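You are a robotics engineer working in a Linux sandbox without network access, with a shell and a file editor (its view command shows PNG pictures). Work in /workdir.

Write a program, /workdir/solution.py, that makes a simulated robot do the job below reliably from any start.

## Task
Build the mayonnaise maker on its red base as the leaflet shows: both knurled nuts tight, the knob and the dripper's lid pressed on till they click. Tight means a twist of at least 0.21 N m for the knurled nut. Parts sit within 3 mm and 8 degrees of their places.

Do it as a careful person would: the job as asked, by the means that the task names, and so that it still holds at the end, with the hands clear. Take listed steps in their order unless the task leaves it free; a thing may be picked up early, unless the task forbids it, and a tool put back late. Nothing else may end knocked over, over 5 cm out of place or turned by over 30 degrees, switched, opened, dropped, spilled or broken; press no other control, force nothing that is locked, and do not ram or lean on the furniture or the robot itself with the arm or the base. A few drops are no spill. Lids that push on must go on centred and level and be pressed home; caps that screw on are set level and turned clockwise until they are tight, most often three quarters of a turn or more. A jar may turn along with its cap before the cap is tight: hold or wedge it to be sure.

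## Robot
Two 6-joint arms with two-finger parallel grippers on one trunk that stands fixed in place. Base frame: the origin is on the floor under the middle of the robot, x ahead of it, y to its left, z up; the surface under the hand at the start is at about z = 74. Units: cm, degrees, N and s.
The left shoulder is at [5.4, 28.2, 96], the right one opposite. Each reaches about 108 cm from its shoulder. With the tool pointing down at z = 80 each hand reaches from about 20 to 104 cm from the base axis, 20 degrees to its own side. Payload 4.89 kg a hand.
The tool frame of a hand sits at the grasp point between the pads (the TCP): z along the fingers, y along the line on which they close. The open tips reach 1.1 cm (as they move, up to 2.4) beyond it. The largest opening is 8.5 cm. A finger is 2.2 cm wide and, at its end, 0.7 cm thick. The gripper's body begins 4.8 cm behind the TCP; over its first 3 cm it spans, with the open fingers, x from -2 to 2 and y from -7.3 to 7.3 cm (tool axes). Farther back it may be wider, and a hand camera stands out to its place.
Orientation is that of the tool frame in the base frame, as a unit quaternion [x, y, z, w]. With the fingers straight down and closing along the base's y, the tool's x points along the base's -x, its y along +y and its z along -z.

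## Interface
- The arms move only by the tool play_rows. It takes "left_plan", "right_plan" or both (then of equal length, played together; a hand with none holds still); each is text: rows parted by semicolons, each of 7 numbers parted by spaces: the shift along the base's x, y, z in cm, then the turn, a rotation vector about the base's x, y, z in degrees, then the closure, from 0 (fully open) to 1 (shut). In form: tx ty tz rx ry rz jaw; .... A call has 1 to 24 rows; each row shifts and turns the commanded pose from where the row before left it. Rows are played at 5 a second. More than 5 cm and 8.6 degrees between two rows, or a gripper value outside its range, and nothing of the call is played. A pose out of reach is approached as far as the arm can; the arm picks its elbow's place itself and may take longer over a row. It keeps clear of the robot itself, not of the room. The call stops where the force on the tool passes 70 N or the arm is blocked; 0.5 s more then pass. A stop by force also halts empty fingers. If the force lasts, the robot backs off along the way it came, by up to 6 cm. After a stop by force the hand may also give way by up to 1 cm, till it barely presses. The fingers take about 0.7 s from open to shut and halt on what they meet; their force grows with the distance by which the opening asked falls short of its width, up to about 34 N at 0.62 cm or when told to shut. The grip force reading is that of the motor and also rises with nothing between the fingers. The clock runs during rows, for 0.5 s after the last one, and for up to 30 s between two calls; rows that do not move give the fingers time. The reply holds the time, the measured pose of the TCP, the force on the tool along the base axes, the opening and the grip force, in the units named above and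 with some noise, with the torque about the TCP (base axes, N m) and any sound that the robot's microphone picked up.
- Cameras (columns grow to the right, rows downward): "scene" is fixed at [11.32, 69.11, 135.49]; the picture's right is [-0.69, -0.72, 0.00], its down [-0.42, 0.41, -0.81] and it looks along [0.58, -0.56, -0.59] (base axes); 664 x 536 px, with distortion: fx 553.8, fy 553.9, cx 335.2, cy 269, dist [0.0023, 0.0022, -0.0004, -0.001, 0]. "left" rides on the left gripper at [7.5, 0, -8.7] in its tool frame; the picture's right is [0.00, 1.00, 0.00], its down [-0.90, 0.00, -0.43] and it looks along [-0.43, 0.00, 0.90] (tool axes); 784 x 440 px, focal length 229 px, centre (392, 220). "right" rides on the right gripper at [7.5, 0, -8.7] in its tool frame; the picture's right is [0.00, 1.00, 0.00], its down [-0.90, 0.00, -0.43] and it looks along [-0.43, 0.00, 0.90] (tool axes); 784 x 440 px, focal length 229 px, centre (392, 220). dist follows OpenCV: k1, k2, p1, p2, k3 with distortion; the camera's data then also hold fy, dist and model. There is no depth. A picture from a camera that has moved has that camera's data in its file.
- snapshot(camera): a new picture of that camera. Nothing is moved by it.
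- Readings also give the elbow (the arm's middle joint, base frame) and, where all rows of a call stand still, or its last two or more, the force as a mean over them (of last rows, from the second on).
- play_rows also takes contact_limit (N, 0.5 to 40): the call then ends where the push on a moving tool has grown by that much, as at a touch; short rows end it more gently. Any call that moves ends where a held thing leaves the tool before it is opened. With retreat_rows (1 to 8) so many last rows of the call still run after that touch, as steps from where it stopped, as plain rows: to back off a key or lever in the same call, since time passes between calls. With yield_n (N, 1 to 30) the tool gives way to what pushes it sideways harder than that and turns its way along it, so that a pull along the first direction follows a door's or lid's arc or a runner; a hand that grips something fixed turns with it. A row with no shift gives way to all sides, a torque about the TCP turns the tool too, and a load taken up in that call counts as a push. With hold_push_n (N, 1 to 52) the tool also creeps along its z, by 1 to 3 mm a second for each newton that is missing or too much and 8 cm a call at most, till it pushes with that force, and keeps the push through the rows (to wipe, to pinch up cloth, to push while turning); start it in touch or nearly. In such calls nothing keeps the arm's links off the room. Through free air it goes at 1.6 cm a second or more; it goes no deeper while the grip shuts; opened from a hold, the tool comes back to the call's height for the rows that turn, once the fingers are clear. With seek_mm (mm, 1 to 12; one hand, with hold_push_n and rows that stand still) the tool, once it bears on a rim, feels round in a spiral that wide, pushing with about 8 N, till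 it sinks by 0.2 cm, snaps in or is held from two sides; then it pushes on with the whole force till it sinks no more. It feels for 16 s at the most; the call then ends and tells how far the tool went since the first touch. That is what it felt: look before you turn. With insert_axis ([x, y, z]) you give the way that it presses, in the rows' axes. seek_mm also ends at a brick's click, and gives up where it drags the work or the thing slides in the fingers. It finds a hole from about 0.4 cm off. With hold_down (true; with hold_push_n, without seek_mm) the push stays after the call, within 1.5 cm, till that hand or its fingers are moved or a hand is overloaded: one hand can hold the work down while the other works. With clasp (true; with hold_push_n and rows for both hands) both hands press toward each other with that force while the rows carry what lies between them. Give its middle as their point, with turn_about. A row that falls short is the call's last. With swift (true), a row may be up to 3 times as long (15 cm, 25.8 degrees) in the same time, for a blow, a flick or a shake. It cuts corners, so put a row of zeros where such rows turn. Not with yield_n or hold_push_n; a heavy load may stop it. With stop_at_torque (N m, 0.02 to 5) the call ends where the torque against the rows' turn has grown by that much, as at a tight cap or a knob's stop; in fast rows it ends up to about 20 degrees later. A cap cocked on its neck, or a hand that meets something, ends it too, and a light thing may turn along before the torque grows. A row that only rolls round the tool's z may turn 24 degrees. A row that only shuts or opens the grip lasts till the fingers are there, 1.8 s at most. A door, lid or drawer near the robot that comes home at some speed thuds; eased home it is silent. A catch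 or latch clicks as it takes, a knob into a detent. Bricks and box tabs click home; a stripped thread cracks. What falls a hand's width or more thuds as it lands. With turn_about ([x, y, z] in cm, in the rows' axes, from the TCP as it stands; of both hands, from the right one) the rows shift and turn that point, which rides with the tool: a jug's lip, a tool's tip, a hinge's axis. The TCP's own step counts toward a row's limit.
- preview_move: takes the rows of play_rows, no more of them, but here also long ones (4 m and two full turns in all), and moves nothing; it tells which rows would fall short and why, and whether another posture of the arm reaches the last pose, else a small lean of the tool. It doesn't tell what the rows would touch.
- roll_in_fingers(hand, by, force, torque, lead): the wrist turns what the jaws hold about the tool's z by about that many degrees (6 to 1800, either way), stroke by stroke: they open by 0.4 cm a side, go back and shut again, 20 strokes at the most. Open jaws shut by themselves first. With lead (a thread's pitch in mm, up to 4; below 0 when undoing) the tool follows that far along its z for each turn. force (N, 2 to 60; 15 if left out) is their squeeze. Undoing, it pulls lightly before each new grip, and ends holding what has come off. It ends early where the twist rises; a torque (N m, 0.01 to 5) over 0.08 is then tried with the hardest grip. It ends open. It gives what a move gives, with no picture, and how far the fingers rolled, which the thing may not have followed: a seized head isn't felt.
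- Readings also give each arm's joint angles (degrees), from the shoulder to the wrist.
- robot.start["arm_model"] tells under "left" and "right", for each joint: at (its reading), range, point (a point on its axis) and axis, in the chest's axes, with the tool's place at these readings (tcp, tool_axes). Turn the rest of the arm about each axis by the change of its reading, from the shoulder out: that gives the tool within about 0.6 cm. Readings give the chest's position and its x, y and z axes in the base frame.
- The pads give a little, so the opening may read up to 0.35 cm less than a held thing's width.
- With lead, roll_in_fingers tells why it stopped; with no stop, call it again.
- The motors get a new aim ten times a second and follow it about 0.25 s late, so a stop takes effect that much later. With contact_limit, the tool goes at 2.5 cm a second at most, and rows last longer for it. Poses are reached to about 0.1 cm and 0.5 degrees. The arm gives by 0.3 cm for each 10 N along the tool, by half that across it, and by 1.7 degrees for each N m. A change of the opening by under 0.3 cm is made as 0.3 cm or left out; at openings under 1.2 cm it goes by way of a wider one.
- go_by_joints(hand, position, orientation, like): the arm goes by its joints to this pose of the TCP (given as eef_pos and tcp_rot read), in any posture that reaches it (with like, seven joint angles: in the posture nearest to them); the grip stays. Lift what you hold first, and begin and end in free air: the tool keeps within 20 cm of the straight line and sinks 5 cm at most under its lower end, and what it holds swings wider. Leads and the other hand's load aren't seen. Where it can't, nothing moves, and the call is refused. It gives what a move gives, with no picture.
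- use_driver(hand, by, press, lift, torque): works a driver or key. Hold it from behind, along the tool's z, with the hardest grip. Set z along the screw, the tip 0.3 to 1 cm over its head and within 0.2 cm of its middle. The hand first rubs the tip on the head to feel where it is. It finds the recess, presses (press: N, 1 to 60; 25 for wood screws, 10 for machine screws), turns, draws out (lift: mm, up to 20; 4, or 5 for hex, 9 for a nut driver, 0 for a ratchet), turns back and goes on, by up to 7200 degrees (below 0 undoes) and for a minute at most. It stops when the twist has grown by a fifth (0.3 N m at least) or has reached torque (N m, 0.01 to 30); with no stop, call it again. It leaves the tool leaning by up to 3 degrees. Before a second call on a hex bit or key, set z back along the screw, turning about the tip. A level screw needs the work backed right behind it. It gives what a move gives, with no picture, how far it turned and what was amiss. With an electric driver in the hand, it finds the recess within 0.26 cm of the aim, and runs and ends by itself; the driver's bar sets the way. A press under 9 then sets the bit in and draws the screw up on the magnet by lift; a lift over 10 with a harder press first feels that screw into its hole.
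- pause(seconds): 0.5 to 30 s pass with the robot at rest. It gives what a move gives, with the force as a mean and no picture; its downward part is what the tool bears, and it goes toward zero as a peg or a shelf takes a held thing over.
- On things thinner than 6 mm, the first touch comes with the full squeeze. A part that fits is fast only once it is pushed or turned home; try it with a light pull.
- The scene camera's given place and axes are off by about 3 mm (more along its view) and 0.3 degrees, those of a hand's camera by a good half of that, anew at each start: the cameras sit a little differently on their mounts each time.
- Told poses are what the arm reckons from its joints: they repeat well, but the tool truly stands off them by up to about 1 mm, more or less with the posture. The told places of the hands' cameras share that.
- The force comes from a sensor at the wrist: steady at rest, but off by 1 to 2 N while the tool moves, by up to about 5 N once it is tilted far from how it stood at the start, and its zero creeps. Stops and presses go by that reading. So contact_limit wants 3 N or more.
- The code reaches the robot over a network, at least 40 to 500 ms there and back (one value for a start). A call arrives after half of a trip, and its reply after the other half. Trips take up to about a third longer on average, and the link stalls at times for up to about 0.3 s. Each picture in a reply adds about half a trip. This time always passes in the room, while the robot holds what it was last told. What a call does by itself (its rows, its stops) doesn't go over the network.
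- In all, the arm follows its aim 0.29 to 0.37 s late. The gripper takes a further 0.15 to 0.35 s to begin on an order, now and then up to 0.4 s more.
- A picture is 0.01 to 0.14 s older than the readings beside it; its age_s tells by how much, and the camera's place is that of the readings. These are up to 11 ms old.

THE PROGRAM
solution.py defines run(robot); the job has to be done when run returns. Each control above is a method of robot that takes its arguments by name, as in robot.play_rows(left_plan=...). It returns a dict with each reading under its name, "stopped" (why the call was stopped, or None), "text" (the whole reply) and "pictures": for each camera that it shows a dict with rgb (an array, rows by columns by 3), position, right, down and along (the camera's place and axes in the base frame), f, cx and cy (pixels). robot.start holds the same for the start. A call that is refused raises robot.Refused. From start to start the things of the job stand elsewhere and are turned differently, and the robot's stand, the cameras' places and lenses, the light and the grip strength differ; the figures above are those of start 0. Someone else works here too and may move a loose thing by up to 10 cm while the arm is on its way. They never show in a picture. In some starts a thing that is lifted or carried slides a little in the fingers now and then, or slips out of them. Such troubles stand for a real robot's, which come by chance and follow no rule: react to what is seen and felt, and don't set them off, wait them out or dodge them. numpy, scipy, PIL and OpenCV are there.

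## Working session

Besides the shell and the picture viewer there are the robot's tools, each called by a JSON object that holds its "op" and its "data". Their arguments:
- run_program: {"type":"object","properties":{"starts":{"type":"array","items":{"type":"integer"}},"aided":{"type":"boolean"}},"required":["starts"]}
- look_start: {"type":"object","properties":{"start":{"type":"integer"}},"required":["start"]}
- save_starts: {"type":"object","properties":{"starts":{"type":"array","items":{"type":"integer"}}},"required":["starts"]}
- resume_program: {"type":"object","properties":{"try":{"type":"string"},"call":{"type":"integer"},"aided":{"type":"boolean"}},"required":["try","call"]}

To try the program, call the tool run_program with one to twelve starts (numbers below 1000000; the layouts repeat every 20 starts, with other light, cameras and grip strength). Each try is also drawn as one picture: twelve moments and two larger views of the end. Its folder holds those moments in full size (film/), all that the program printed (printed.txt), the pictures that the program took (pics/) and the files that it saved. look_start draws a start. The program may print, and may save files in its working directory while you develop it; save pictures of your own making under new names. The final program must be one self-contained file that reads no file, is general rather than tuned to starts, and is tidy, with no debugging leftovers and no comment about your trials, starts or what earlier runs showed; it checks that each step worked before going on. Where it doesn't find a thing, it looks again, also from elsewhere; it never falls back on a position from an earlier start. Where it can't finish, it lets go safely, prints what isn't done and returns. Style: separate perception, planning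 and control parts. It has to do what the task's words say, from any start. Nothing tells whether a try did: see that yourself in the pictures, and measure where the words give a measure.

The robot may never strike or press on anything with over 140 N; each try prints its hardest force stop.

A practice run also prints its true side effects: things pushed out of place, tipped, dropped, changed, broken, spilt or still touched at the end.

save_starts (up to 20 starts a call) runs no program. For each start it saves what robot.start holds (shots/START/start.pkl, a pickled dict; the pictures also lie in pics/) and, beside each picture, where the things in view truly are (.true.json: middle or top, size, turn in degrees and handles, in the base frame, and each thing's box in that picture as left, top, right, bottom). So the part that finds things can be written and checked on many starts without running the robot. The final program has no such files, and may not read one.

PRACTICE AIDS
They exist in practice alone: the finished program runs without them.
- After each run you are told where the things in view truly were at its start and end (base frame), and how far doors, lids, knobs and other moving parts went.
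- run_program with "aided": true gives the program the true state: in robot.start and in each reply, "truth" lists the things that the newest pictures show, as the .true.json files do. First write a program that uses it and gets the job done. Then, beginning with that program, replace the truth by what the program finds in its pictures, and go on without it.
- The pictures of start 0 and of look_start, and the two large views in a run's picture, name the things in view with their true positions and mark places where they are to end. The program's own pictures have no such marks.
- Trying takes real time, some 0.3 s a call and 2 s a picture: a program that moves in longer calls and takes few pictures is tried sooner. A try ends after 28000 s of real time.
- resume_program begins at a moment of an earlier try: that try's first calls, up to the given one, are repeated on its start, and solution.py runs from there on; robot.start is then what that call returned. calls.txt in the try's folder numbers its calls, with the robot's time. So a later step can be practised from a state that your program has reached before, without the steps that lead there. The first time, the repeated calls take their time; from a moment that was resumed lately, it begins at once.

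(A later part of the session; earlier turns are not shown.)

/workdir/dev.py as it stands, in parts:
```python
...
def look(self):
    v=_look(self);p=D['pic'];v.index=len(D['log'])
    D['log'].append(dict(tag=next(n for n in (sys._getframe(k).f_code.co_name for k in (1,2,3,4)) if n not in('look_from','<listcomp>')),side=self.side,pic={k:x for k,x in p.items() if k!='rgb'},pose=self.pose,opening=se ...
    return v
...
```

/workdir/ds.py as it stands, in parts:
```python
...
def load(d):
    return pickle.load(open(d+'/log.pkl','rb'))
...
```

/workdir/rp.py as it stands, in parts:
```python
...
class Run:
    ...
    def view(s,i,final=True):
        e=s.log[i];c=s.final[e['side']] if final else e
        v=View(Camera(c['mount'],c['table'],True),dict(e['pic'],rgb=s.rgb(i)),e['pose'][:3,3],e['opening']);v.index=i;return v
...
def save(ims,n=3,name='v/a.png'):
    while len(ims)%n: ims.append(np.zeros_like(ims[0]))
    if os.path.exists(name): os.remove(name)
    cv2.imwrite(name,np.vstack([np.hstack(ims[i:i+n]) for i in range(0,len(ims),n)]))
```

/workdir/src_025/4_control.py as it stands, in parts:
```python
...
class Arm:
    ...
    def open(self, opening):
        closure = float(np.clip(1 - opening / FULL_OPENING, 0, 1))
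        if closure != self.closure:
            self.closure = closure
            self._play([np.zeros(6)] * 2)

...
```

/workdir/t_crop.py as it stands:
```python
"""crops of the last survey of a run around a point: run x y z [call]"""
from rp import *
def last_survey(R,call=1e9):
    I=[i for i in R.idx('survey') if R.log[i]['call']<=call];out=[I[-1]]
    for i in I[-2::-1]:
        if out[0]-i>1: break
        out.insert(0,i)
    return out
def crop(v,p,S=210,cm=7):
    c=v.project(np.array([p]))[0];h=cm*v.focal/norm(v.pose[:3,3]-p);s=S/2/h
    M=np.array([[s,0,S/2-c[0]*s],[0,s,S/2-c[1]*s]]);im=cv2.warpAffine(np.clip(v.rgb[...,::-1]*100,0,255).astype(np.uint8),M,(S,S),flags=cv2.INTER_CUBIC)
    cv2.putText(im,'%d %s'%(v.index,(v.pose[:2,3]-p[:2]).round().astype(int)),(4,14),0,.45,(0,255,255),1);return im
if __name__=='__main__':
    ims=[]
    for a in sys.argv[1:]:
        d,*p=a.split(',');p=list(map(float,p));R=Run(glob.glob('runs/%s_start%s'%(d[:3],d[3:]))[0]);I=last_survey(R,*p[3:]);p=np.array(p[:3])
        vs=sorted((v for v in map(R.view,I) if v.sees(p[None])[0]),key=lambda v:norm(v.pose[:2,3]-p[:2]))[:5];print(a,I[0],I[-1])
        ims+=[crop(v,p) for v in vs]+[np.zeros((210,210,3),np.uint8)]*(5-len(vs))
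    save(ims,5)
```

{"op": "run_program", "data": {"starts": [82,83,84,85,86,87,88,89,90,91,92,93], "aided": true}}

```text
start 82: the program ran to its end; ended at 1530 s after 736 calls; force stops 0; side effects: none; picture: runs/026_start82/film.png
truly, at the start (base frame, cm): mixer base middle [66.2, 11.0, 82.3], turned -91.0 degrees; mixing bowl middle [74.6, 41.3, 78.1], turned -76.0 degrees; gear deck middle [50.1, 35.6, 75.0], turned -123.0 degrees; geared beater middle [92.3, -5.4, 80.8], turned -121.0 degrees; geared beater middle [89.3, -10.5, 80.8], turned -121.0 degrees; drive gear middle [50.7, -1.9, 76.5], turned -70.0 degrees; top bridge middle [79.3, 11.4, 74.5], turned -92.0 degrees; crank arm middle [52.0, -15.3, 75.2], turned -97.0 degrees; oil dripper middle [86.5, -15.3, 85.3], turned -121.0 degrees; tall pillar middle [71.9, -14.4, 79.4], turned -86.0 degrees; short spacer middle [71.2, -4.4, 76.4], turned -86.0 degrees; tall pillar middle [72.3, -19.4, 79.4], turned -86.0 degrees; short spacer middle [71.5, -9.4, 76.4], turned -86.0 degrees; crank knob middle [59.2, -11.7, 75.6], turned -75.0 degrees; dripper lid middle [78.8, 26.4, 74.9], turned -82.0 degrees; knurled nut middle [66.4, -7.3, 76.0], turned -86.0 degrees
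truly, at the end (base frame, cm): mixer base middle [66.2, 11.0, 82.3], turned -91.0 degrees; mixing bowl middle [74.6, 41.3, 78.1], turned -76.0 degrees; gear deck middle [50.1, 35.6, 75.0], turned -123.0 degrees; geared beater middle [92.3, -5.4, 80.8], turned -121.0 degrees; geared beater middle [89.3, -10.5, 80.8], turned -121.0 degrees; drive gear middle [50.7, -1.9, 76.5], turned -70.0 degrees; top bridge middle [79.3, 11.4, 74.5], turned -92.0 degrees; crank arm middle [44.4, 11.5, 75.2], turned 45.0 degrees; oil dripper middle [86.5, -15.3, 85.3], turned -121.0 degrees; tall pillar middle [72.2, -14.2, 79.4], turned -84.0 degrees; short spacer middle [44.6, 20.6, 75.2], turned -66.0 degrees; tall pillar middle [59.0, -35.9, 78.2], turned 62.0 degrees; short spacer middle [71.7, -9.2, 76.4], turned -84.0 degrees; crank knob middle [59.2, -11.7, 75.6], turned -75.0 degrees; dripper lid middle [57.2, 14.4, 75.0], turned 6.0 degrees; knurled nut middle [45.3, -28.0, 74.8], turned -105.0 degrees
pillar@tray 90 (w1.8 r1.4) !the commanded pose is now the measured one 90 (w1.8 r1.4) !the commanded pose is now the measured one 90 (w1.8 r1.4) U
lid@base U
nut@tray 180 (w2.8 r1.4) 90 (w2.8 r1.4) U
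crank@base 90 (w5.0 r1.4) !the crank is not where it was 90 (w5.0 r1.4) !the commanded pose is now the measured one 90 (w5.0 r1.4) 60 (w5.0 r1.4) U
spacer@base 90 (w1.8 r1.4) U
pillar PICK stopped in row 5 (right hand): the held  U

start 83: the program ran to its end; ended at 1425 s after 693 calls; force stops 0; side effects: none; picture: runs/026_start83/film.png
truly, at the start (base frame, cm): mixer base middle [61.7, 11.7, 82.3], turned -89.0 degrees; mixing bowl middle [75.5, 39.5, 78.1], turned -80.0 degrees; gear deck middle [59.0, 36.5, 75.0], turned -88.0 degrees; geared beater middle [80.2, -7.1, 80.8], turned -64.0 degrees; geared beater middle [82.8, -12.5, 80.8], turned -64.0 degrees; drive gear middle [50.0, 3.9, 76.5], turned -99.0 degrees; top bridge middle [78.1, 12.5, 74.5], turned -86.0 degrees; crank arm middle [52.5, -11.0, 75.2], turned -82.0 degrees; oil dripper middle [85.3, -17.4, 85.3], turned -64.0 degrees; tall pillar middle [71.5, -13.6, 79.4], turned -92.0 degrees; short spacer middle [71.9, -3.6, 76.4], turned -92.0 degrees; tall pillar middle [71.3, -18.6, 79.4], turned -92.0 degrees; short spacer middle [71.7, -8.6, 76.4], turned -92.0 degrees; crank knob middle [54.7, -23.8, 75.6], turned -109.0 degrees; dripper lid middle [79.9, 26.2, 74.9], turned -81.0 degrees; knurled nut middle [66.8, -5.9, 76.0], turned -92.0 degrees
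truly, at the end (base frame, cm): 
lid@tray 180 !no hand can get at the fallen lid 180 !no hand can get at the fallen lid 180 !no hand can get at the fallen lid
nut@base 135 (w2.8 r1.4) U
crank@base U
spacer@tray 90 (w1.8 r1.4) U
pillar@tray 90 (w1.8 r1.4) !the commanded pose is now the measured one 90 (w1.8 r1.4) !the commanded pose is now the measured one 90 (w1.8 r1.4) 90 (w1.8 r1.4) 90 (w1.8 r1.4) U
spacer PICK stopped in row 8 (right hand): the held  90 (w1.8 r1.4) U

start 84: the program ran to its end; ended at 1699 s after 879 calls; force stops 0; side effects: sw rack tipped; picture: runs/026_start84/film.png
truly, at the start (base frame, cm): mixer base middle [62.4, 12.0, 82.3], turned -92.0 degrees; mixing bowl middle [76.4, 37.7, 78.1], turned -92.0 degrees; gear deck middle [53.8, 38.8, 75.0], turned -67.0 degrees; geared beater middle [83.5, -7.7, 80.8], turned -67.0 degrees; geared beater middle [85.9, -13.2, 80.8], turned -67.0 degrees; drive gear middle [49.1, 5.0, 76.5], turned -111.0 degrees; top bridge middle [76.7, 11.4, 74.5], turned -81.0 degrees; crank arm middle [53.0, -4.3, 75.2], turned -121.0 degrees; oil dripper middle [88.1, -18.3, 85.3], turned -67.0 degrees; tall pillar middle [68.6, -13.7, 79.4], turned -90.0 degrees; short spacer middle [68.6, -3.7, 76.4], turned -90.0 degrees; tall pillar middle [68.7, -18.7, 79.4], turned -90.0 degrees; short spacer middle [68.6, -8.7, 76.4], turned -90.0 degrees; crank knob middle [52.1, -13.7, 75.6], turned -63.0 degrees; dripper lid middle [67.7, 26.2, 74.9], turned -77.0 degrees; knurled nut middle [63.6, -6.2, 76.0], turned -90.0 degrees
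truly, at the end (base frame, cm): mixer base middle [62.4, 12.0, 82.3], turned -92.0 degrees; mixing bowl middle [62.4, 12.0, 79.7], turned -121.0 degrees; gear deck middle [62.2, 12.0, 85.7], turned -92.0 degrees; geared beater middle [61.2, 14.2, 82.7], turned -77.0 degrees; geared beater middle [61.1, 9.8, 82.7], turned 4.0 degrees; drive gear middle [64.6, 11.9, 88.4], turned 178.0 degrees; top bridge middle [63.3, 11.9, 88.9], turned -92.0 degrees; crank arm middle [64.6, 10.2, 90.7], turned -91.0 degrees; oil dripper middle [58.0, 12.0, 87.2], turned -60.0 degrees; tall pillar middle [62.7, 20.5, 80.4], turned -128.0 degrees; tall pillar middle [62.1, 3.5, 80.4], turned -141.0 degrees; short spacer middle [62.0, 3.6, 87.1], turned -140.0 degrees; crank knob middle [64.6, 8.4, 92.1], turned -2.0 degrees; dripper lid middle [58.0, 12.0, 90.7], turned -8.0 degrees; knurled nut middle [62.7, 20.5, 90.2], turned 170.0 degrees; knurled nut middle [62.1, 3.5, 90.2], turned -176.0 degrees
(dropped beater)
beater: the beater has slipped out
(dropped spacer|)
spacer: the spacer has slipped out
(dropped dripper)
dripper: the dripper has slipped out
dripper: the dripper has rolled away
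(dropped lid|)
lid: the lid has slipped out
built t 1698.5 cpu 191

start 85: the program ran to its end; ended at 1287 s after 593 calls; force stops 0; side effects: none; picture: runs/026_start85/film.png
truly, at the start (base frame, cm): mixer base middle [60.5, 13.8, 82.3], turned -92.0 degrees; mixing bowl middle [75.7, 41.6, 78.1], turned -76.0 degrees; gear deck middle [55.8, 37.8, 75.0], turned -112.0 degrees; geared beater middle [78.4, -8.8, 80.8], turned -73.0 degrees; geared beater middle [80.2, -14.5, 80.8], turned -73.0 degrees; drive gear middle [47.2, -2.4, 76.5], turned -78.0 degrees; top bridge middle [76.6, 8.6, 74.5], turned -102.0 degrees; crank arm middle [49.7, -12.1, 75.2], turned -105.0 degrees; oil dripper middle [81.8, -19.8, 85.3], turned -73.0 degrees; tall pillar middle [69.1, -16.8, 79.4], turned -92.0 degrees; short spacer middle [69.4, -6.8, 76.4], turned -92.0 degrees; tall pillar middle [68.9, -21.8, 79.4], turned -92.0 degrees; short spacer middle [69.2, -11.8, 76.4], turned -92.0 degrees; crank knob middle [50.7, -20.6, 75.6], turned -112.0 degrees; dripper lid middle [70.5, 28.4, 74.9], turned -58.0 degrees; knurled nut middle [64.3, -9.1, 76.0], turned -92.0 degrees
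truly, at the end (base frame, cm): 
crank@leaflet U
spacer@tray 90 (w1.8 r1.4) U
pillar@base 90 !no hand can get at the fallen pillar 90 !no hand can get at the fallen pillar 90 !no hand can get at the fallen pillar
spacer@bridge 90 (w2.5 r1.2) 90 (w1.8 r1.4) U
knob@tray 87 (w3.2 r1.2) 87 (w1.9 r1.4) U
pillar@base 90 !no hand can get at the fallen pillar 90 !no hand can get at the fallen pillar 90 !no hand can get at the fallen pillar

start 86: the program ran to its end; ended at 1098 s after 586 calls; force stops 0; side effects: none; picture: runs/026_start86/film.png
truly, at the start (base frame, cm): mixer base middle [63.0, 10.9, 82.3], turned -78.0 degrees; mixing bowl middle [75.6, 41.6, 78.1], turned -94.0 degrees; gear deck middle [56.9, 38.8, 75.0], turned -101.0 degrees; geared beater middle [83.4, -11.2, 80.8], turned -115.0 degrees; geared beater middle [80.9, -16.7, 80.8], turned -115.0 degrees; drive gear middle [49.7, 0.5, 76.5], turned -91.0 degrees; top bridge middle [78.3, 10.3, 74.5], turned -96.0 degrees; crank arm middle [56.3, -15.0, 75.2], turned -71.0 degrees; oil dripper middle [78.5, -21.7, 85.3], turned -115.0 degrees; tall pillar middle [69.0, -18.8, 79.4], turned -91.0 degrees; short spacer middle [69.3, -8.8, 76.4], turned -91.0 degrees; tall pillar middle [68.9, -23.8, 79.4], turned -91.0 degrees; short spacer middle [69.1, -13.8, 76.4], turned -91.0 degrees; crank knob middle [48.1, -17.5, 75.6], turned -75.0 degrees; dripper lid middle [69.7, 31.4, 74.9], turned -96.0 degrees; knurled nut middle [64.2, -11.1, 76.0], turned -91.0 degrees
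truly, at the end (base frame, cm): mixer base middle [63.0, 10.9, 82.3], turned -78.0 degrees; mixing bowl middle [75.6, 41.6, 78.1], turned -94.0 degrees; gear deck middle [56.9, 38.8, 75.0], turned -101.0 degrees; geared beater middle [83.4, -11.2, 80.8], turned -115.0 degrees; geared beater middle [80.9, -16.7, 80.8], turned -115.0 degrees; drive gear middle [49.7, 0.5, 76.5], turned -91.0 degrees; top bridge middle [78.3, 10.3, 74.5], turned -96.0 degrees; crank arm middle [56.3, -15.0, 75.2], turned -71.0 degrees; oil dripper middle [78.5, -21.7, 85.3], turned -115.0 degrees; tall pillar middle [69.4, -17.9, 79.4], turned -92.0 degrees; short spacer middle [69.8, -8.0, 76.4], turned -93.0 degrees; tall pillar middle [68.9, -26.6, 74.8], turned 89.0 degrees; short spacer middle [44.9, 28.0, 75.2], turned 67.0 degrees; crank knob middle [44.9, 12.0, 75.6], turned -45.0 degrees; dripper lid middle [69.7, 31.4, 74.9], turned -96.0 degrees; knurled nut middle [64.6, -10.5, 76.0], turned -92.0 degrees
spacer@tray 90 (w1.8 r1.4) U
pillar@rack 90 (w1.8 r1.4) 90 (w1.8 r1.4) U
spacer@base 90 (w1.8 r1.4) U
knob@base 87 (w1.9 r1.4) U
pillar@tray 90 (w1.8 r1.4) ! fingers closed to 1.37 cm, not to 1.75 cm 90 (w1.8 r1.4) ! fingers closed to 1.37 cm, not to 1.75 cm 90 (w1.8 r1.4) ! fingers closed to 1.31 cm, not to 1.75 cm
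lid PICK stopped in row 3 (right hand): the held  U

start 87: the program ran to its end; ended at 1909 s after 835 calls; force stops 0; side effects: none; picture: runs/026_start87/film.png
truly, at the start (base frame, cm): mixer base middle [62.6, 12.2, 82.3], turned -81.0 degrees; mixing bowl middle [74.6, 40.8, 78.1], turned -102.0 degrees; gear deck middle [59.5, 37.0, 75.0], turned -99.0 degrees; geared beater middle [83.2, -11.1, 80.8], turned -104.0 degrees; geared beater middle [81.7, -16.9, 80.8], turned -104.0 degrees; drive gear middle [46.4, 0.5, 76.5], turned -99.0 degrees; top bridge middle [78.3, 11.9, 74.5], turned -91.0 degrees; crank arm middle [55.3, -12.2, 75.2], turned -102.0 degrees; oil dripper middle [80.4, -22.2, 85.3], turned -104.0 degrees; tall pillar middle [69.8, -15.2, 79.4], turned -102.0 degrees; short spacer middle [71.8, -5.5, 76.4], turned -102.0 degrees; tall pillar middle [68.8, -20.1, 79.4], turned -102.0 degrees; short spacer middle [70.8, -10.3, 76.4], turned -102.0 degrees; crank knob middle [51.2, -23.4, 75.6], turned -68.0 degrees; dripper lid middle [74.8, 28.6, 74.9], turned -117.0 degrees; knurled nut middle [66.4, -6.9, 76.0], turned -102.0 degrees
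truly, at the end (base frame, cm): mixer base middle [62.6, 12.1, 82.3], turned -81.0 degrees; mixing bowl middle [62.6, 12.2, 79.7], turned -123.0 degrees; gear deck middle [62.3, 12.1, 85.7], turned -81.0 degrees; geared beater middle [61.0, 14.0, 82.7], turned -96.0 degrees; geared beater middle [61.7, 9.8, 82.7], turned -73.0 degrees; drive gear middle [64.7, 12.5, 88.4], turned -170.0 degrees; top bridge middle [63.4, 12.3, 88.9], turned -81.0 degrees; crank arm middle [55.3, -12.2, 75.2], turned -102.0 degrees; oil dripper middle [87.4, 6.1, 75.6], turned 32.0 degrees; tall pillar middle [63.9, 3.7, 80.4], turned -135.0 degrees; short spacer middle [63.9, 3.7, 87.1], turned -25.0 degrees; crank knob middle [51.2, -23.4, 75.6], turned -68.0 degrees; dripper lid middle [74.8, 28.6, 74.9], turned -117.0 degrees; knurled nut middle [63.9, 3.8, 90.2], turned 164.0 degrees
(dropped beater|)
beater: the beater has slipped out
(dropped spacer)
spacer: the spacer has slipped out
(dropped dripper)
dripper: the dripper has slipped out
dripper: no dripper is to be seen
dripper: no dripper is to be seen
dripper: no dripper is to be seen
dripper: no dripper is to be seen
dripper: no dripper is to be seen
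dripper: no dripper is to be seen
dripper: no dripper is to be seen
NOT DONE dripper t 1908.5 cpu 197

start 88: the program ran to its end; ended at 1059 s after 488 calls; force stops 0; side effects: none; picture: runs/026_start88/film.png
truly, at the start (base frame, cm): mixer base middle [62.8, 11.8, 82.3], turned -82.0 degrees; mixing bowl middle [74.7, 40.7, 78.1], turned -99.0 degrees; gear deck middle [57.4, 36.2, 75.0], turned -100.0 degrees; geared beater middle [89.8, -8.1, 80.8], turned -111.0 degrees; geared beater middle [87.7, -13.7, 80.8], turned -111.0 degrees; drive gear middle [47.8, -3.4, 76.5], turned -84.0 degrees; top bridge middle [77.5, 14.3, 74.5], turned -77.0 degrees; crank arm middle [50.2, -17.6, 75.2], turned -89.0 degrees; oil dripper middle [85.8, -18.8, 85.3], turned -111.0 degrees; tall pillar middle [69.8, -18.0, 79.4], turned -100.0 degrees; short spacer middle [71.4, -8.2, 76.4], turned -100.0 degrees; tall pillar middle [68.9, -22.9, 79.4], turned -100.0 degrees; short spacer middle [70.6, -13.1, 76.4], turned -100.0 degrees; crank knob middle [49.5, -10.9, 75.6], turned -112.0 degrees; dripper lid middle [71.0, 30.6, 74.9], turned -82.0 degrees; knurled nut middle [66.1, -9.8, 76.0], turned -100.0 degrees
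truly, at the end (base frame, cm): 
spacer@tray U
knob@tray 87 (w1.9 r1.4) U
pillar@tray 90 (w1.8 r1.4) ! fingers closed to 1.40 cm, not to 1.75 cm 90 (w1.8 r1.4) ! fingers closed to 1.45 cm, not to 1.75 cm 90 (w1.8 r0.7) ! fingers closed to 1.35 cm, not to 1.75 cm
lid PICK stopped in row 3 (right hand): the held  U
nut@bridge U
crank PICK the crank is not where it was U

start 89: the program ran to its end; ended at 1728 s after 785 calls; force stops 0; side effects: none; picture: runs/026_start89/film.png
truly, at the start (base frame, cm): mixer base middle [62.1, 10.8, 82.3], turned -90.0 degrees; mixing bowl middle [75.2, 38.2, 78.1], turned -98.0 degrees; gear deck middle [55.2, 37.1, 75.0], turned -80.0 degrees; geared beater middle [76.9, -8.3, 80.8], turned -87.0 degrees; geared beater middle [77.3, -14.3, 80.8], turned -87.0 degrees; drive gear middle [46.5, 6.1, 76.5], turned -107.0 degrees; top bridge middle [76.8, 14.3, 74.5], turned -72.0 degrees; crank arm middle [58.3, -12.8, 75.2], turned -61.0 degrees; oil dripper middle [77.6, -19.8, 85.3], turned -87.0 degrees; tall pillar middle [69.8, -15.0, 79.4], turned -90.0 degrees; short spacer middle [69.8, -5.0, 76.4], turned -90.0 degrees; tall pillar middle [69.8, -20.0, 79.4], turned -90.0 degrees; short spacer middle [69.8, -10.0, 76.4], turned -90.0 degrees; crank knob middle [51.9, -25.0, 75.6], turned -123.0 degrees; dripper lid middle [73.7, 28.4, 74.9], turned -85.0 degrees; knurled nut middle [64.8, -7.5, 76.0], turned -90.0 degrees
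truly, at the end (base frame, cm): mixer base middle [62.1, 10.8, 82.3], turned -90.0 degrees; mixing bowl middle [75.2, 38.2, 78.1], turned -98.0 degrees; gear deck middle [55.2, 37.1, 75.0], turned -80.0 degrees; geared beater middle [76.9, -8.3, 80.8], turned -87.0 degrees; geared beater middle [77.3, -14.3, 80.8], turned -87.0 degrees; drive gear middle [46.5, 6.1, 76.5], turned -107.0 degrees; top bridge middle [76.8, 14.3, 74.5], turned -72.0 degrees; crank arm middle [83.4, 18.1, 74.8], turned 112.0 degrees; oil dripper middle [77.6, -19.8, 85.3], turned -87.0 degrees; tall pillar middle [69.8, -15.0, 79.4], turned -90.0 degrees; short spacer middle [69.8, -5.0, 76.4], turned -90.0 degrees; tall pillar middle [44.9, -12.0, 78.2], turned -158.0 degrees; short spacer middle [70.8, 3.2, 75.2], turned -154.0 degrees; crank knob middle [44.8, -28.0, 75.6], turned 105.0 degrees; dripper lid middle [45.0, 21.1, 75.0], turned -125.0 degrees; knurled nut middle [58.6, -35.9, 74.8], turned 172.0 degrees
knob@tray 87 (w3.2 r1.2) 87 (w1.9 r1.4) U
pillar@base 90 (w1.8 r1.4) !the commanded pose is now the measured one 90 (w1.8 r1.4) U
lid@base 180 (w3.2 r1.4) 90 (w3.2 r1.4) U
nut@base 180 (w2.8 r1.4) 180 (w2.8 r1.4) 90 (w2.8 r1.4) U
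crank@bridge 90 !no hand can get at the fallen crank 90 !no hand can get at the fallen crank 90 !no hand can get at the fallen crank
spacer@base 90 !no hand can get at the fallen spacer 90 !no hand can get at the fallen spacer 90 !no hand can get at the fallen spacer

start 90: the program ran to its end; ended at 1135 s after 503 calls; force stops 0; side effects: none; picture: runs/026_start90/film.png
truly, at the start (base frame, cm): mixer base middle [63.3, 13.1, 82.3], turned -88.0 degrees; mixing bowl middle [74.0, 37.9, 78.1], turned -94.0 degrees; gear deck middle [55.6, 37.6, 75.0], turned -92.0 degrees; geared beater middle [91.0, -3.6, 80.8], turned -94.0 degrees; geared beater middle [90.6, -9.6, 80.8], turned -94.0 degrees; drive gear middle [46.9, 3.7, 76.5], turned -79.0 degrees; top bridge middle [75.3, 8.7, 74.5], turned -90.0 degrees; crank arm middle [54.8, -11.7, 75.2], turned -50.0 degrees; oil dripper middle [90.3, -15.1, 85.3], turned -94.0 degrees; tall pillar middle [72.5, -18.8, 79.4], turned -83.0 degrees; short spacer middle [71.2, -8.8, 76.4], turned -83.0 degrees; tall pillar middle [73.2, -23.7, 79.4], turned -83.0 degrees; short spacer middle [71.9, -13.8, 76.4], turned -83.0 degrees; crank knob middle [54.5, -21.3, 75.6], turned -106.0 degrees; dripper lid middle [74.3, 28.2, 74.9], turned -121.0 degrees; knurled nut middle [66.6, -12.0, 76.0], turned -83.0 degrees
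truly, at the end (base frame, cm): mixer base middle [63.3, 13.1, 82.3], turned -88.0 degrees; mixing bowl middle [63.4, 13.0, 79.7], turned -121.0 degrees; gear deck middle [63.1, 13.0, 85.7], turned -88.0 degrees; geared beater middle [62.0, 15.2, 82.7], turned -103.0 degrees; geared beater middle [85.7, 2.1, 75.4], turned -52.0 degrees; drive gear middle [46.9, 3.7, 76.5], turned -79.0 degrees; top bridge middle [75.3, 8.7, 74.5], turned -90.0 degrees; crank arm middle [54.8, -11.7, 75.2], turned -50.0 degrees; oil dripper middle [90.3, -15.1, 85.3], turned -94.0 degrees; tall pillar middle [63.0, 21.5, 80.4], turned -35.0 degrees; short spacer middle [71.2, -8.8, 76.4], turned -83.0 degrees; tall pillar middle [63.7, 4.5, 80.4], turned -7.0 degrees; short spacer middle [71.9, -13.8, 76.4], turned -83.0 degrees; crank knob middle [54.5, -21.3, 75.6], turned -106.0 degrees; knurled nut middle [66.6, -12.0, 76.0], turned -83.0 degrees; knurled nut middle [67.6, -19.9, 76.0], turned -83.0 degrees
pillar: stopped in row 5 (left hand): the held thing left the tool; the commanded pose is now the measured one
(dropped beater)
beater: the beater has slipped out
beater: no beater is to be seen
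beater: no hand can get at the fallen beater
beater: no beater is to be seen
beater: no beater is to be seen
beater: no beater is to be seen
beater: no beater is to be seen
beater: no hand can get at the fallen beater
NOT DONE beater t 1134.4 cpu 229

start 91: the program ran to its end; ended at 1659 s after 748 calls; force stops 0; side effects: none; picture: runs/026_start91/film.png
truly, at the start (base frame, cm): mixer base middle [64.4, 12.1, 82.3], turned -102.0 degrees; mixing bowl middle [73.5, 37.9, 78.1], turned -100.0 degrees; gear deck middle [51.4, 37.3, 75.0], turned -65.0 degrees; geared beater middle [81.5, -8.5, 80.8], turned -94.0 degrees; geared beater middle [81.1, -14.4, 80.8], turned -94.0 degrees; drive gear middle [48.5, 0.4, 76.5], turned -62.0 degrees; top bridge middle [79.0, 14.3, 74.5], turned -95.0 degrees; crank arm middle [47.8, -7.7, 75.2], turned -104.0 degrees; oil dripper middle [80.8, -19.9, 85.3], turned -94.0 degrees; tall pillar middle [72.9, -14.5, 79.4], turned -93.0 degrees; short spacer middle [73.4, -4.5, 76.4], turned -93.0 degrees; tall pillar middle [72.6, -19.4, 79.4], turned -93.0 degrees; short spacer middle [73.2, -9.5, 76.4], turned -93.0 degrees; crank knob middle [60.2, -11.9, 75.6], turned -126.0 degrees; dripper lid middle [70.1, 27.4, 74.9], turned -94.0 degrees; knurled nut middle [68.3, -6.7, 76.0], turned -93.0 degrees
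truly, at the end (base frame, cm): 
lid@base U
nut@base 180 (w2.8 r1.4) 180 (w2.8 r1.4) 90 (w2.8 r1.4) U
crank@base 90 (w5.0 r1.4) !the crank is not where it was 90 (w5.0 r1.4) 90 (w5.0 r1.4) U
spacer@tray 90 (w2.5 r1.2) 90 (w1.8 r1.4) U
pillar@base 90 (w1.8 r1.4) 90 (w1.8 r1.4) U
spacer@tray 90 (w1.8 r1.4) U

start 92: the program ran to its end; ended at 1425 s after 655 calls; force stops 0; side effects: none; picture: runs/026_start92/film.png
truly, at the start (base frame, cm): mixer base middle [65.4, 12.4, 82.3], turned -95.0 degrees; mixing bowl middle [73.1, 42.1, 78.1], turned -105.0 degrees; gear deck middle [52.1, 38.0, 75.0], turned -106.0 degrees; geared beater middle [80.1, -8.2, 80.8], turned -92.0 degrees; geared beater middle [79.9, -14.2, 80.8], turned -92.0 degrees; drive gear middle [48.6, 3.8, 76.5], turned -56.0 degrees; top bridge middle [79.5, 7.6, 74.5], turned -91.0 degrees; crank arm middle [48.5, -11.7, 75.2], turned -53.0 degrees; oil dripper middle [79.7, -19.7, 85.3], turned -92.0 degrees; tall pillar middle [70.1, -16.2, 79.4], turned -80.0 degrees; short spacer middle [68.4, -6.4, 76.4], turned -80.0 degrees; tall pillar middle [70.9, -21.2, 79.4], turned -80.0 degrees; short spacer middle [69.2, -11.3, 76.4], turned -80.0 degrees; crank knob middle [54.5, -11.1, 75.6], turned -82.0 degrees; dripper lid middle [73.4, 32.0, 74.9], turned -86.0 degrees; knurled nut middle [63.9, -9.7, 76.0], turned -80.0 degrees
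truly, at the end (base frame, cm): 
nut@base U
crank PICK the crank is not where it was U
spacer@tray 90 (w2.5 r1.2) 90 (w1.8 r1.4) U
pillar PICK stopped in row 7 (right hand): the held  90 (w1.8 r1.4) 90 (w1.8 r1.4) U
spacer@tray 90 (w2.5 r1.2) 90 (w1.8 r1.4) U
knob@base 87 (w3.2 r1.2) 87 (w3.2 r1.2) 87 (w3.2 r1.2) 87 (w1.9 r1.4) U

start 93: the program ran to its end; ended at 2041 s after 962 calls; force stops 0; side effects: none; picture: runs/026_start93/film.png
truly, at the start (base frame, cm): mixer base middle [60.8, 11.5, 82.3], turned -82.0 degrees; mixing bowl middle [75.4, 39.0, 78.1], turned -64.0 degrees; gear deck middle [55.9, 37.8, 75.0], turned -54.0 degrees; geared beater middle [78.3, -11.6, 80.8], turned -85.0 degrees; geared beater middle [78.8, -17.6, 80.8], turned -85.0 degrees; drive gear middle [47.5, 2.3, 76.5], turned -128.0 degrees; top bridge middle [75.2, 12.6, 74.5], turned -77.0 degrees; crank arm middle [43.8, -5.9, 75.2], turned -125.0 degrees; oil dripper middle [79.3, -23.1, 85.3], turned -85.0 degrees; tall pillar middle [68.0, -15.3, 79.4], turned -90.0 degrees; short spacer middle [67.9, -5.3, 76.4], turned -90.0 degrees; tall pillar middle [68.0, -20.3, 79.4], turned -90.0 degrees; short spacer middle [67.9, -10.3, 76.4], turned -90.0 degrees; crank knob middle [55.5, -18.9, 75.6], turned -106.0 degrees; dripper lid middle [76.1, 27.4, 74.9], turned -96.0 degrees; knurled nut middle [62.9, -7.8, 76.0], turned -90.0 degrees
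truly, at the end (base frame, cm): mixer base middle [60.8, 11.5, 82.3], turned -82.0 degrees; mixing bowl middle [60.8, 11.5, 79.7], turned -85.0 degrees; gear deck middle [60.6, 11.4, 85.7], turned -82.0 degrees; geared beater middle [59.3, 13.5, 82.7], turned -43.0 degrees; geared beater middle [59.9, 9.1, 82.7], turned 44.0 degrees; drive gear middle [63.0, 11.8, 88.4], turned -170.0 degrees; top bridge middle [61.7, 11.5, 88.9], turned -82.0 degrees; crank arm middle [63.2, 10.1, 90.7], turned -81.0 degrees; oil dripper middle [56.5, 10.8, 87.2], turned 40.0 degrees; tall pillar middle [59.6, 19.9, 80.4], turned -120.0 degrees; short spacer middle [59.5, 19.9, 87.1], turned -65.0 degrees; tall pillar middle [62.1, 3.1, 80.4], turned -134.0 degrees; short spacer middle [62.0, 3.0, 87.1], turned -66.0 degrees; crank knob middle [63.5, 8.3, 92.1], turned -31.0 degrees; dripper lid middle [56.5, 10.8, 90.7], turned -82.0 degrees; knurled nut middle [59.6, 19.9, 90.2], turned -170.0 degrees
(dropped beater)
beater: the beater has slipped out
(dropped spacer)
spacer: the spacer has slipped out
spacer: the hand met something on its way to the spacer
(dropped dripper)
dripper: the dripper has slipped out
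lid: the lid is not where it was
(dropped crank)
crank: the crank has slipped out
built t 2041.2 cpu 224
```

```bash
cd /workdir; grep -A42 "INJECTED DROP dripper" runs/026_start84/notes.txt | grep -v "stock" | cut -c1-185 | head -44
```

```text
 1210.7 #586   INJECTED DROP dripper False [79.9  -9.23 99.61]
 1210.7 #586   locate_host
 1213.4 #588    SETBACK the dripper has slipped out
 1213.4 #588  clear_hand
 1213.4 #588  survey
 1234.9 #603   find_part dripper (60, array([ 80.99, -11.2 ,  73.66]))
 1234.9 #603   examine
 1254.8 #614    identify dripper [187, 188, 189] True 90 at [ 79.26 -11.43  75.9 ] tilt 77 err [-0.04 -0.03  0.1 ] true tilt 76
 1254.8 #614  ===== 12 dripper
 1254.8 #614   set_aside
 1284.3 #616    close_in dripper right pitch 15 yaw 21 -> pitch 2 yaw -0 cost 6.2 to [ 52. -28.  74.]
 1291.6 #620     fit dripper 90 STRAYED [190] [0.76] 100 moved [0.14 0.01 0.  ] [-0.   0.  -0.1] at [ 79.4  -11.42  75.91] tilt 77 err [ 0.1  -0.02  0.11] true tilt 76
 1295.8 #623     fit dripper 90 STRAYED [190, 191] [0.75 0.49] 206 moved [ 0.01  0.01 -0.  ] [ 0.   0.1 -0.3] at [ 79.4  -11.4   75.91] tilt 77 err [ 0.1  -0.    0.11] true tilt 76
 1297.7 #625    fit dripper 90 GRIPPED [192] [0.35] 112 moved [ 0.04 -0.01 -0.  ] [0.  0.  0.9] at [ 79.45 -11.44  75.9 ] tilt 77 err [0.05 0.06 0.1 ] true tilt 76
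 1315.9 #633    touch at 4.0 N short [ 0.02 -0.08  0.7 ] F [0.2 0.3 1.3]
 1320.9 #636    examine
 1337.7 #649     identify dripper [195, 196, 197] False 90 at [ 49.87 -28.07  75.59] tilt 90 err [-6.53  4.83 -0.01] true tilt 90
 1337.7 #649    SETBACK the dripper has rolled away
 1337.7 #649  clear_hand
 1346.9 #650  survey
 1385.7 #677   find_part dripper (90, array([ 60.02, -34.25,  74.05]))
 1385.7 #677   examine
 1413.6 #689    identify dripper [211, 212, 213] True 90 at [ 57.87 -33.95  75.69] tilt 90 err [-0.03 -0.05  0.09] true tilt 90
 1413.6 #689  ===== 12 dripper
 1413.6 #689   close_in dripper right pitch -55 yaw -14 -> pitch 35 yaw -2 cost 11.4 to [59.54 11.95 89.45]
 1428.1 #694    fit dripper 90 STRAYED [214] [0.66] 136 moved [ 0.12 -0.02 -0.05] [-0.  -0.1 -0.1] at [ 57.98 -33.97  75.63] tilt 90 err [ 0.08 -0.07  0.03] true tilt 90
 1432.2 #697    fit dripper 90 STRAYED [214, 215] [0.66 0.56] 273 moved [-0.03  0.02 -0.07] [ 0.  -0.3  0.1] at [ 57.95 -33.95  75.56] tilt 89 err [ 0.05 -0.05 -0.04] true tilt 90
 1435.3 #700   fit dripper 90 GRIPPED [216] [0.56] 116 moved [-0.01  0.09 -0.02] [-0.  -0.   0.8] at [ 57.93 -33.89  75.54] tilt 89 err [ 0.03  0.01 -0.06] true tilt 90
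 1439.5 #703   locate_host
 1443.3 #705    fit dripper SLID [218] sup 0.46 n 52 moved [-0.    0.03 -0.13] [-0. -0. -0.] err [ 0.07 -0.04 -0.01] 0.0 tilt 1
 1443.3 #705    fit dripper TWISTED [218] sup 0.61 n 50 moved [ 0.35 -0.01 -0.99] [-1.2 11.5  0.2] err [ 0.42 -0.08 -0.87] 0.0 tilt 1
 1443.3 #705    fit deck KNOWN [218] sup 0.79 n 101 moved [-0.09  0.09  0.  ] [-0.  -0.   0.2] err [-0.14 -0.05  0.11] 0.5 tilt 0
 1444.8 #707   fit dripper SLID [219] sup 0.51 n 51 moved [-0.    0.01  0.  ] [-0. -0. -0.] err [ 0.04 -0.03  0.01] 0.0 tilt 1
 1444.8 #707   fit dripper TWISTED [219] sup 0.50 n 52 moved [0.   0.   0.01] [-0.1 -0.4  0. ] err [ 0.05 -0.04  0.02] 0.0 tilt 1
 1448.1 #708   thread_on [0. 0.]
 1451.4 #710    touch at 5.0 N short [0.06 0.06 0.48] F [ 1.9 -2.4  2.6]
 1451.4 #711    fit dripper SLID [220] sup 0.44 n 51 moved [-0.01  0.01  0.01] [-0. -0. -0.] err [0.04 0.01 0.01] 0.0 tilt 1
 1451.4 #711    fit dripper TWISTED [220] sup 0.44 n 52 moved [-0.01  0.01  0.04] [-0.1 -0.7 -0. ] err [0.04 0.01 0.03] 0.0 tilt 1
 1452.9 #712     -> False foot 2.50
 1452.9 #712   thread_on [0.1 0. ]
 1458.8 #716    touch at 5.0 N short [0.01 0.01 0.25] F [-1.  -1.5  1.5]
```

View /workdir/runs/026_start84/film.png

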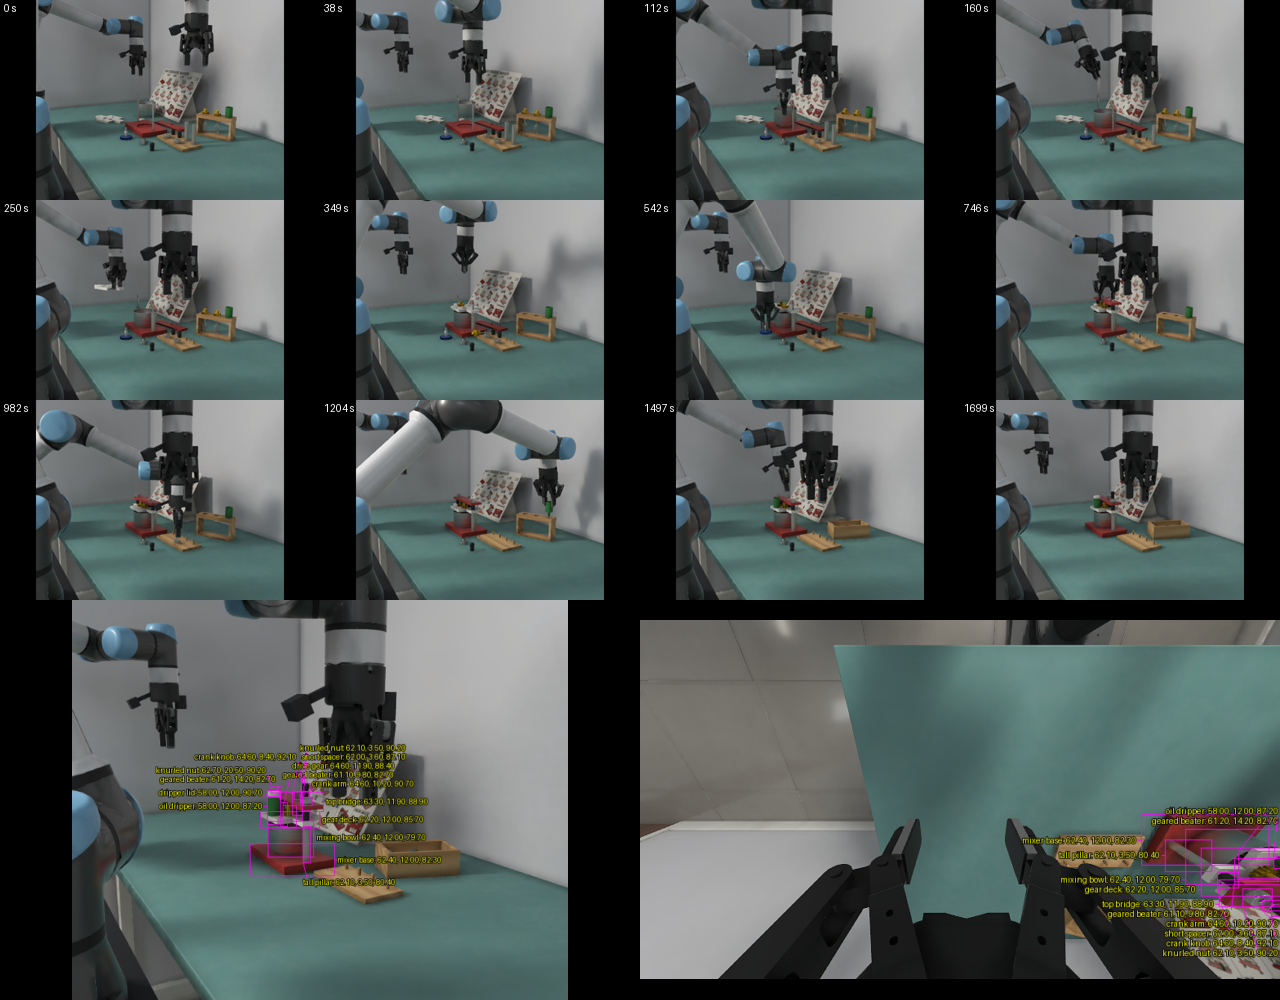

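```bash
cd /workdir && export OMP_NUM_THREADS=1 && python3 - <<'E'
from t_crop import *
R=Run('runs/026_start84');ims=[]
for i in (179,180,183,186,187,188,189,190,191,192,193,200):
    v=R.view(i);im=crop(v,np.array([84,-12,79.]),250,17);cv2.putText(im,R.log[i]['tag']+' %.0f'%R.log[i]['t'],(4,240),0,.5,(0,255,255),1);ims.append(im)
save(ims,4)
E
```

```text
(no output)
```

View /workdir/v/a.png

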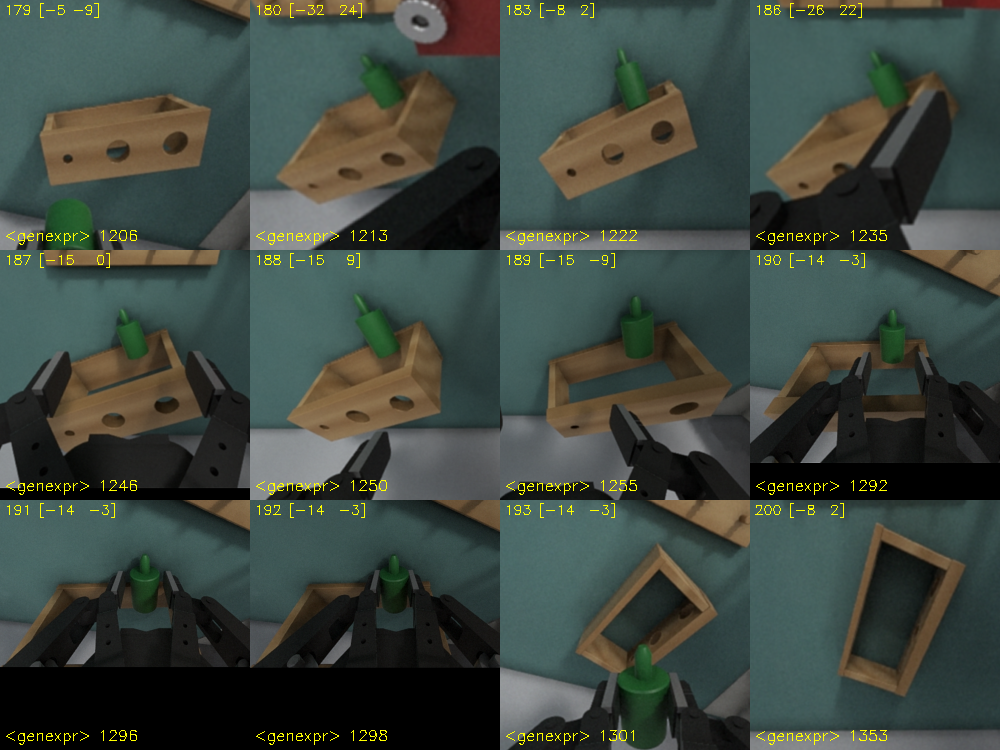

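```bash
cd /workdir && export OMP_NUM_THREADS=1 && sed -i "s/not in('look_from','<listcomp>')/not in('look_from','<listcomp>','<genexpr>')/; s/tag=next(n for n in (sys._getframe(k).f_code.co_name for k in (1,2,3,4))/tag=next(n for n in [sys._getframe(k).f_code.co_name for k in (1,2,3,4)]/" dev.py && python3 - <<'E'
import pickle,glob,re
# repair the tags of batches 025 and 026 from the notes
for d in glob.glob('runs/02[56]_*'):
    P=pickle.load(open(d+'/log.pkl','rb'));ev=[(int(m[1]),m[2]) for m in re.finditer(r'#(\d+) +(survey|calibrate|examine|stock|close_in|=====|set_aside|identify|clear_hand)',open(d+'/notes.txt').read())]
    for e in P['log']:
        if e['tag']=='<genexpr>': e['tag']=[t for c,t in ev if c<e['call']][-1]
    pickle.dump(P,open(d+'/log.pkl','wb'))
E
python3 t_crop.py 02687,87.4,6.1,75.6 02690,85.7,2.1,75.4 02689,83.4,18.1,74.8 02689,70.8,3.2,75.2; grep -h "identify\|find_part" runs/026_start8{7,3,5}/notes.txt runs/026_start90/notes.txt | grep "dripper\|beater\|lid\|pillar" | cut -c10-130 | awk '!s[$2$3$7$9$10]++' | head -24
```

```text
02687,87.4,6.1,75.6 196 279
02690,85.7,2.1,75.4 172 184
02689,83.4,18.1,74.8 233 245
02689,70.8,3.2,75.2 233 245
672   find_part dripper None
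75   find_part lid (0, array([62.73, -0.94, 73.53]))
84    identify lid [30, 31, 32] True 180 at [62.91 -0.89 74.97] tilt 180
382   find_part pillar (90, array([ 58.7 , -21.25,  74.23]))
394    identify pillar [128, 129, 130] True 90 at [ 58.64 -21.19  74.86] tilt 90
435   find_part pillar (90, array([ 58.73, -18.33,  74.24]))
489   find_part pillar (90, array([ 57.16, -22.31,  74.28]))
202   find_part pillar (90, array([53.04,  7.86, 74.05]))
210    identify pillar [66, 67, 68] True 90 at [53.07  7.86 75.37] tilt 90 err [ 0.27 -0.04  0.57] true tilt 90
527   find_part pillar (90, array([52.36, 14.17, 74.64]))
538    identify pillar [166, 167, 168] True 75 at [52.23 13.94 75.98] tilt 75
106   find_part beater ('UPRIGHT', array([91.05, -3.64, 75.24]))
262   find_part beater None
300   find_part beater (85, array([87.32,  4.41, 73.68]))
311    identify beater [105, 106, 107] True 85 at [91.88  5.72 75.28] tilt 83 err [ 6.18  3.62 -0.12] true tilt 85
339   find_part beater (85, array([87.21,  4.27, 73.77]))
349    identify beater [121, 122, 123] False 85 at [91.61  5.18 76.34] tilt 99 err [5.91 3.08 0.94] true tilt 85
377   find_part beater (85, array([87.18,  4.22, 73.96]))
387    identify beater [137, 138, 139] False 85 at [91.49  4.79 76.77] tilt 102 err [5.79 2.69 1.37] true tilt 85
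415   find_part beater (85, array([87.2 ,  4.4 , 73.85]))
425    identify beater [153, 154, 155] False 85 at [91.53  4.61 76.69] tilt 102 err [5.83 2.51 1.29] true tilt 85
453   find_part beater (85, array([87.23,  4.35, 73.69]))
463    identify beater [169, 170, 171] False 85 at [91.67  4.71 76.32] tilt 100 err [5.97 2.61 0.92] true tilt 85
491   find_part beater (85, array([87.2 ,  4.35, 73.75]))
```

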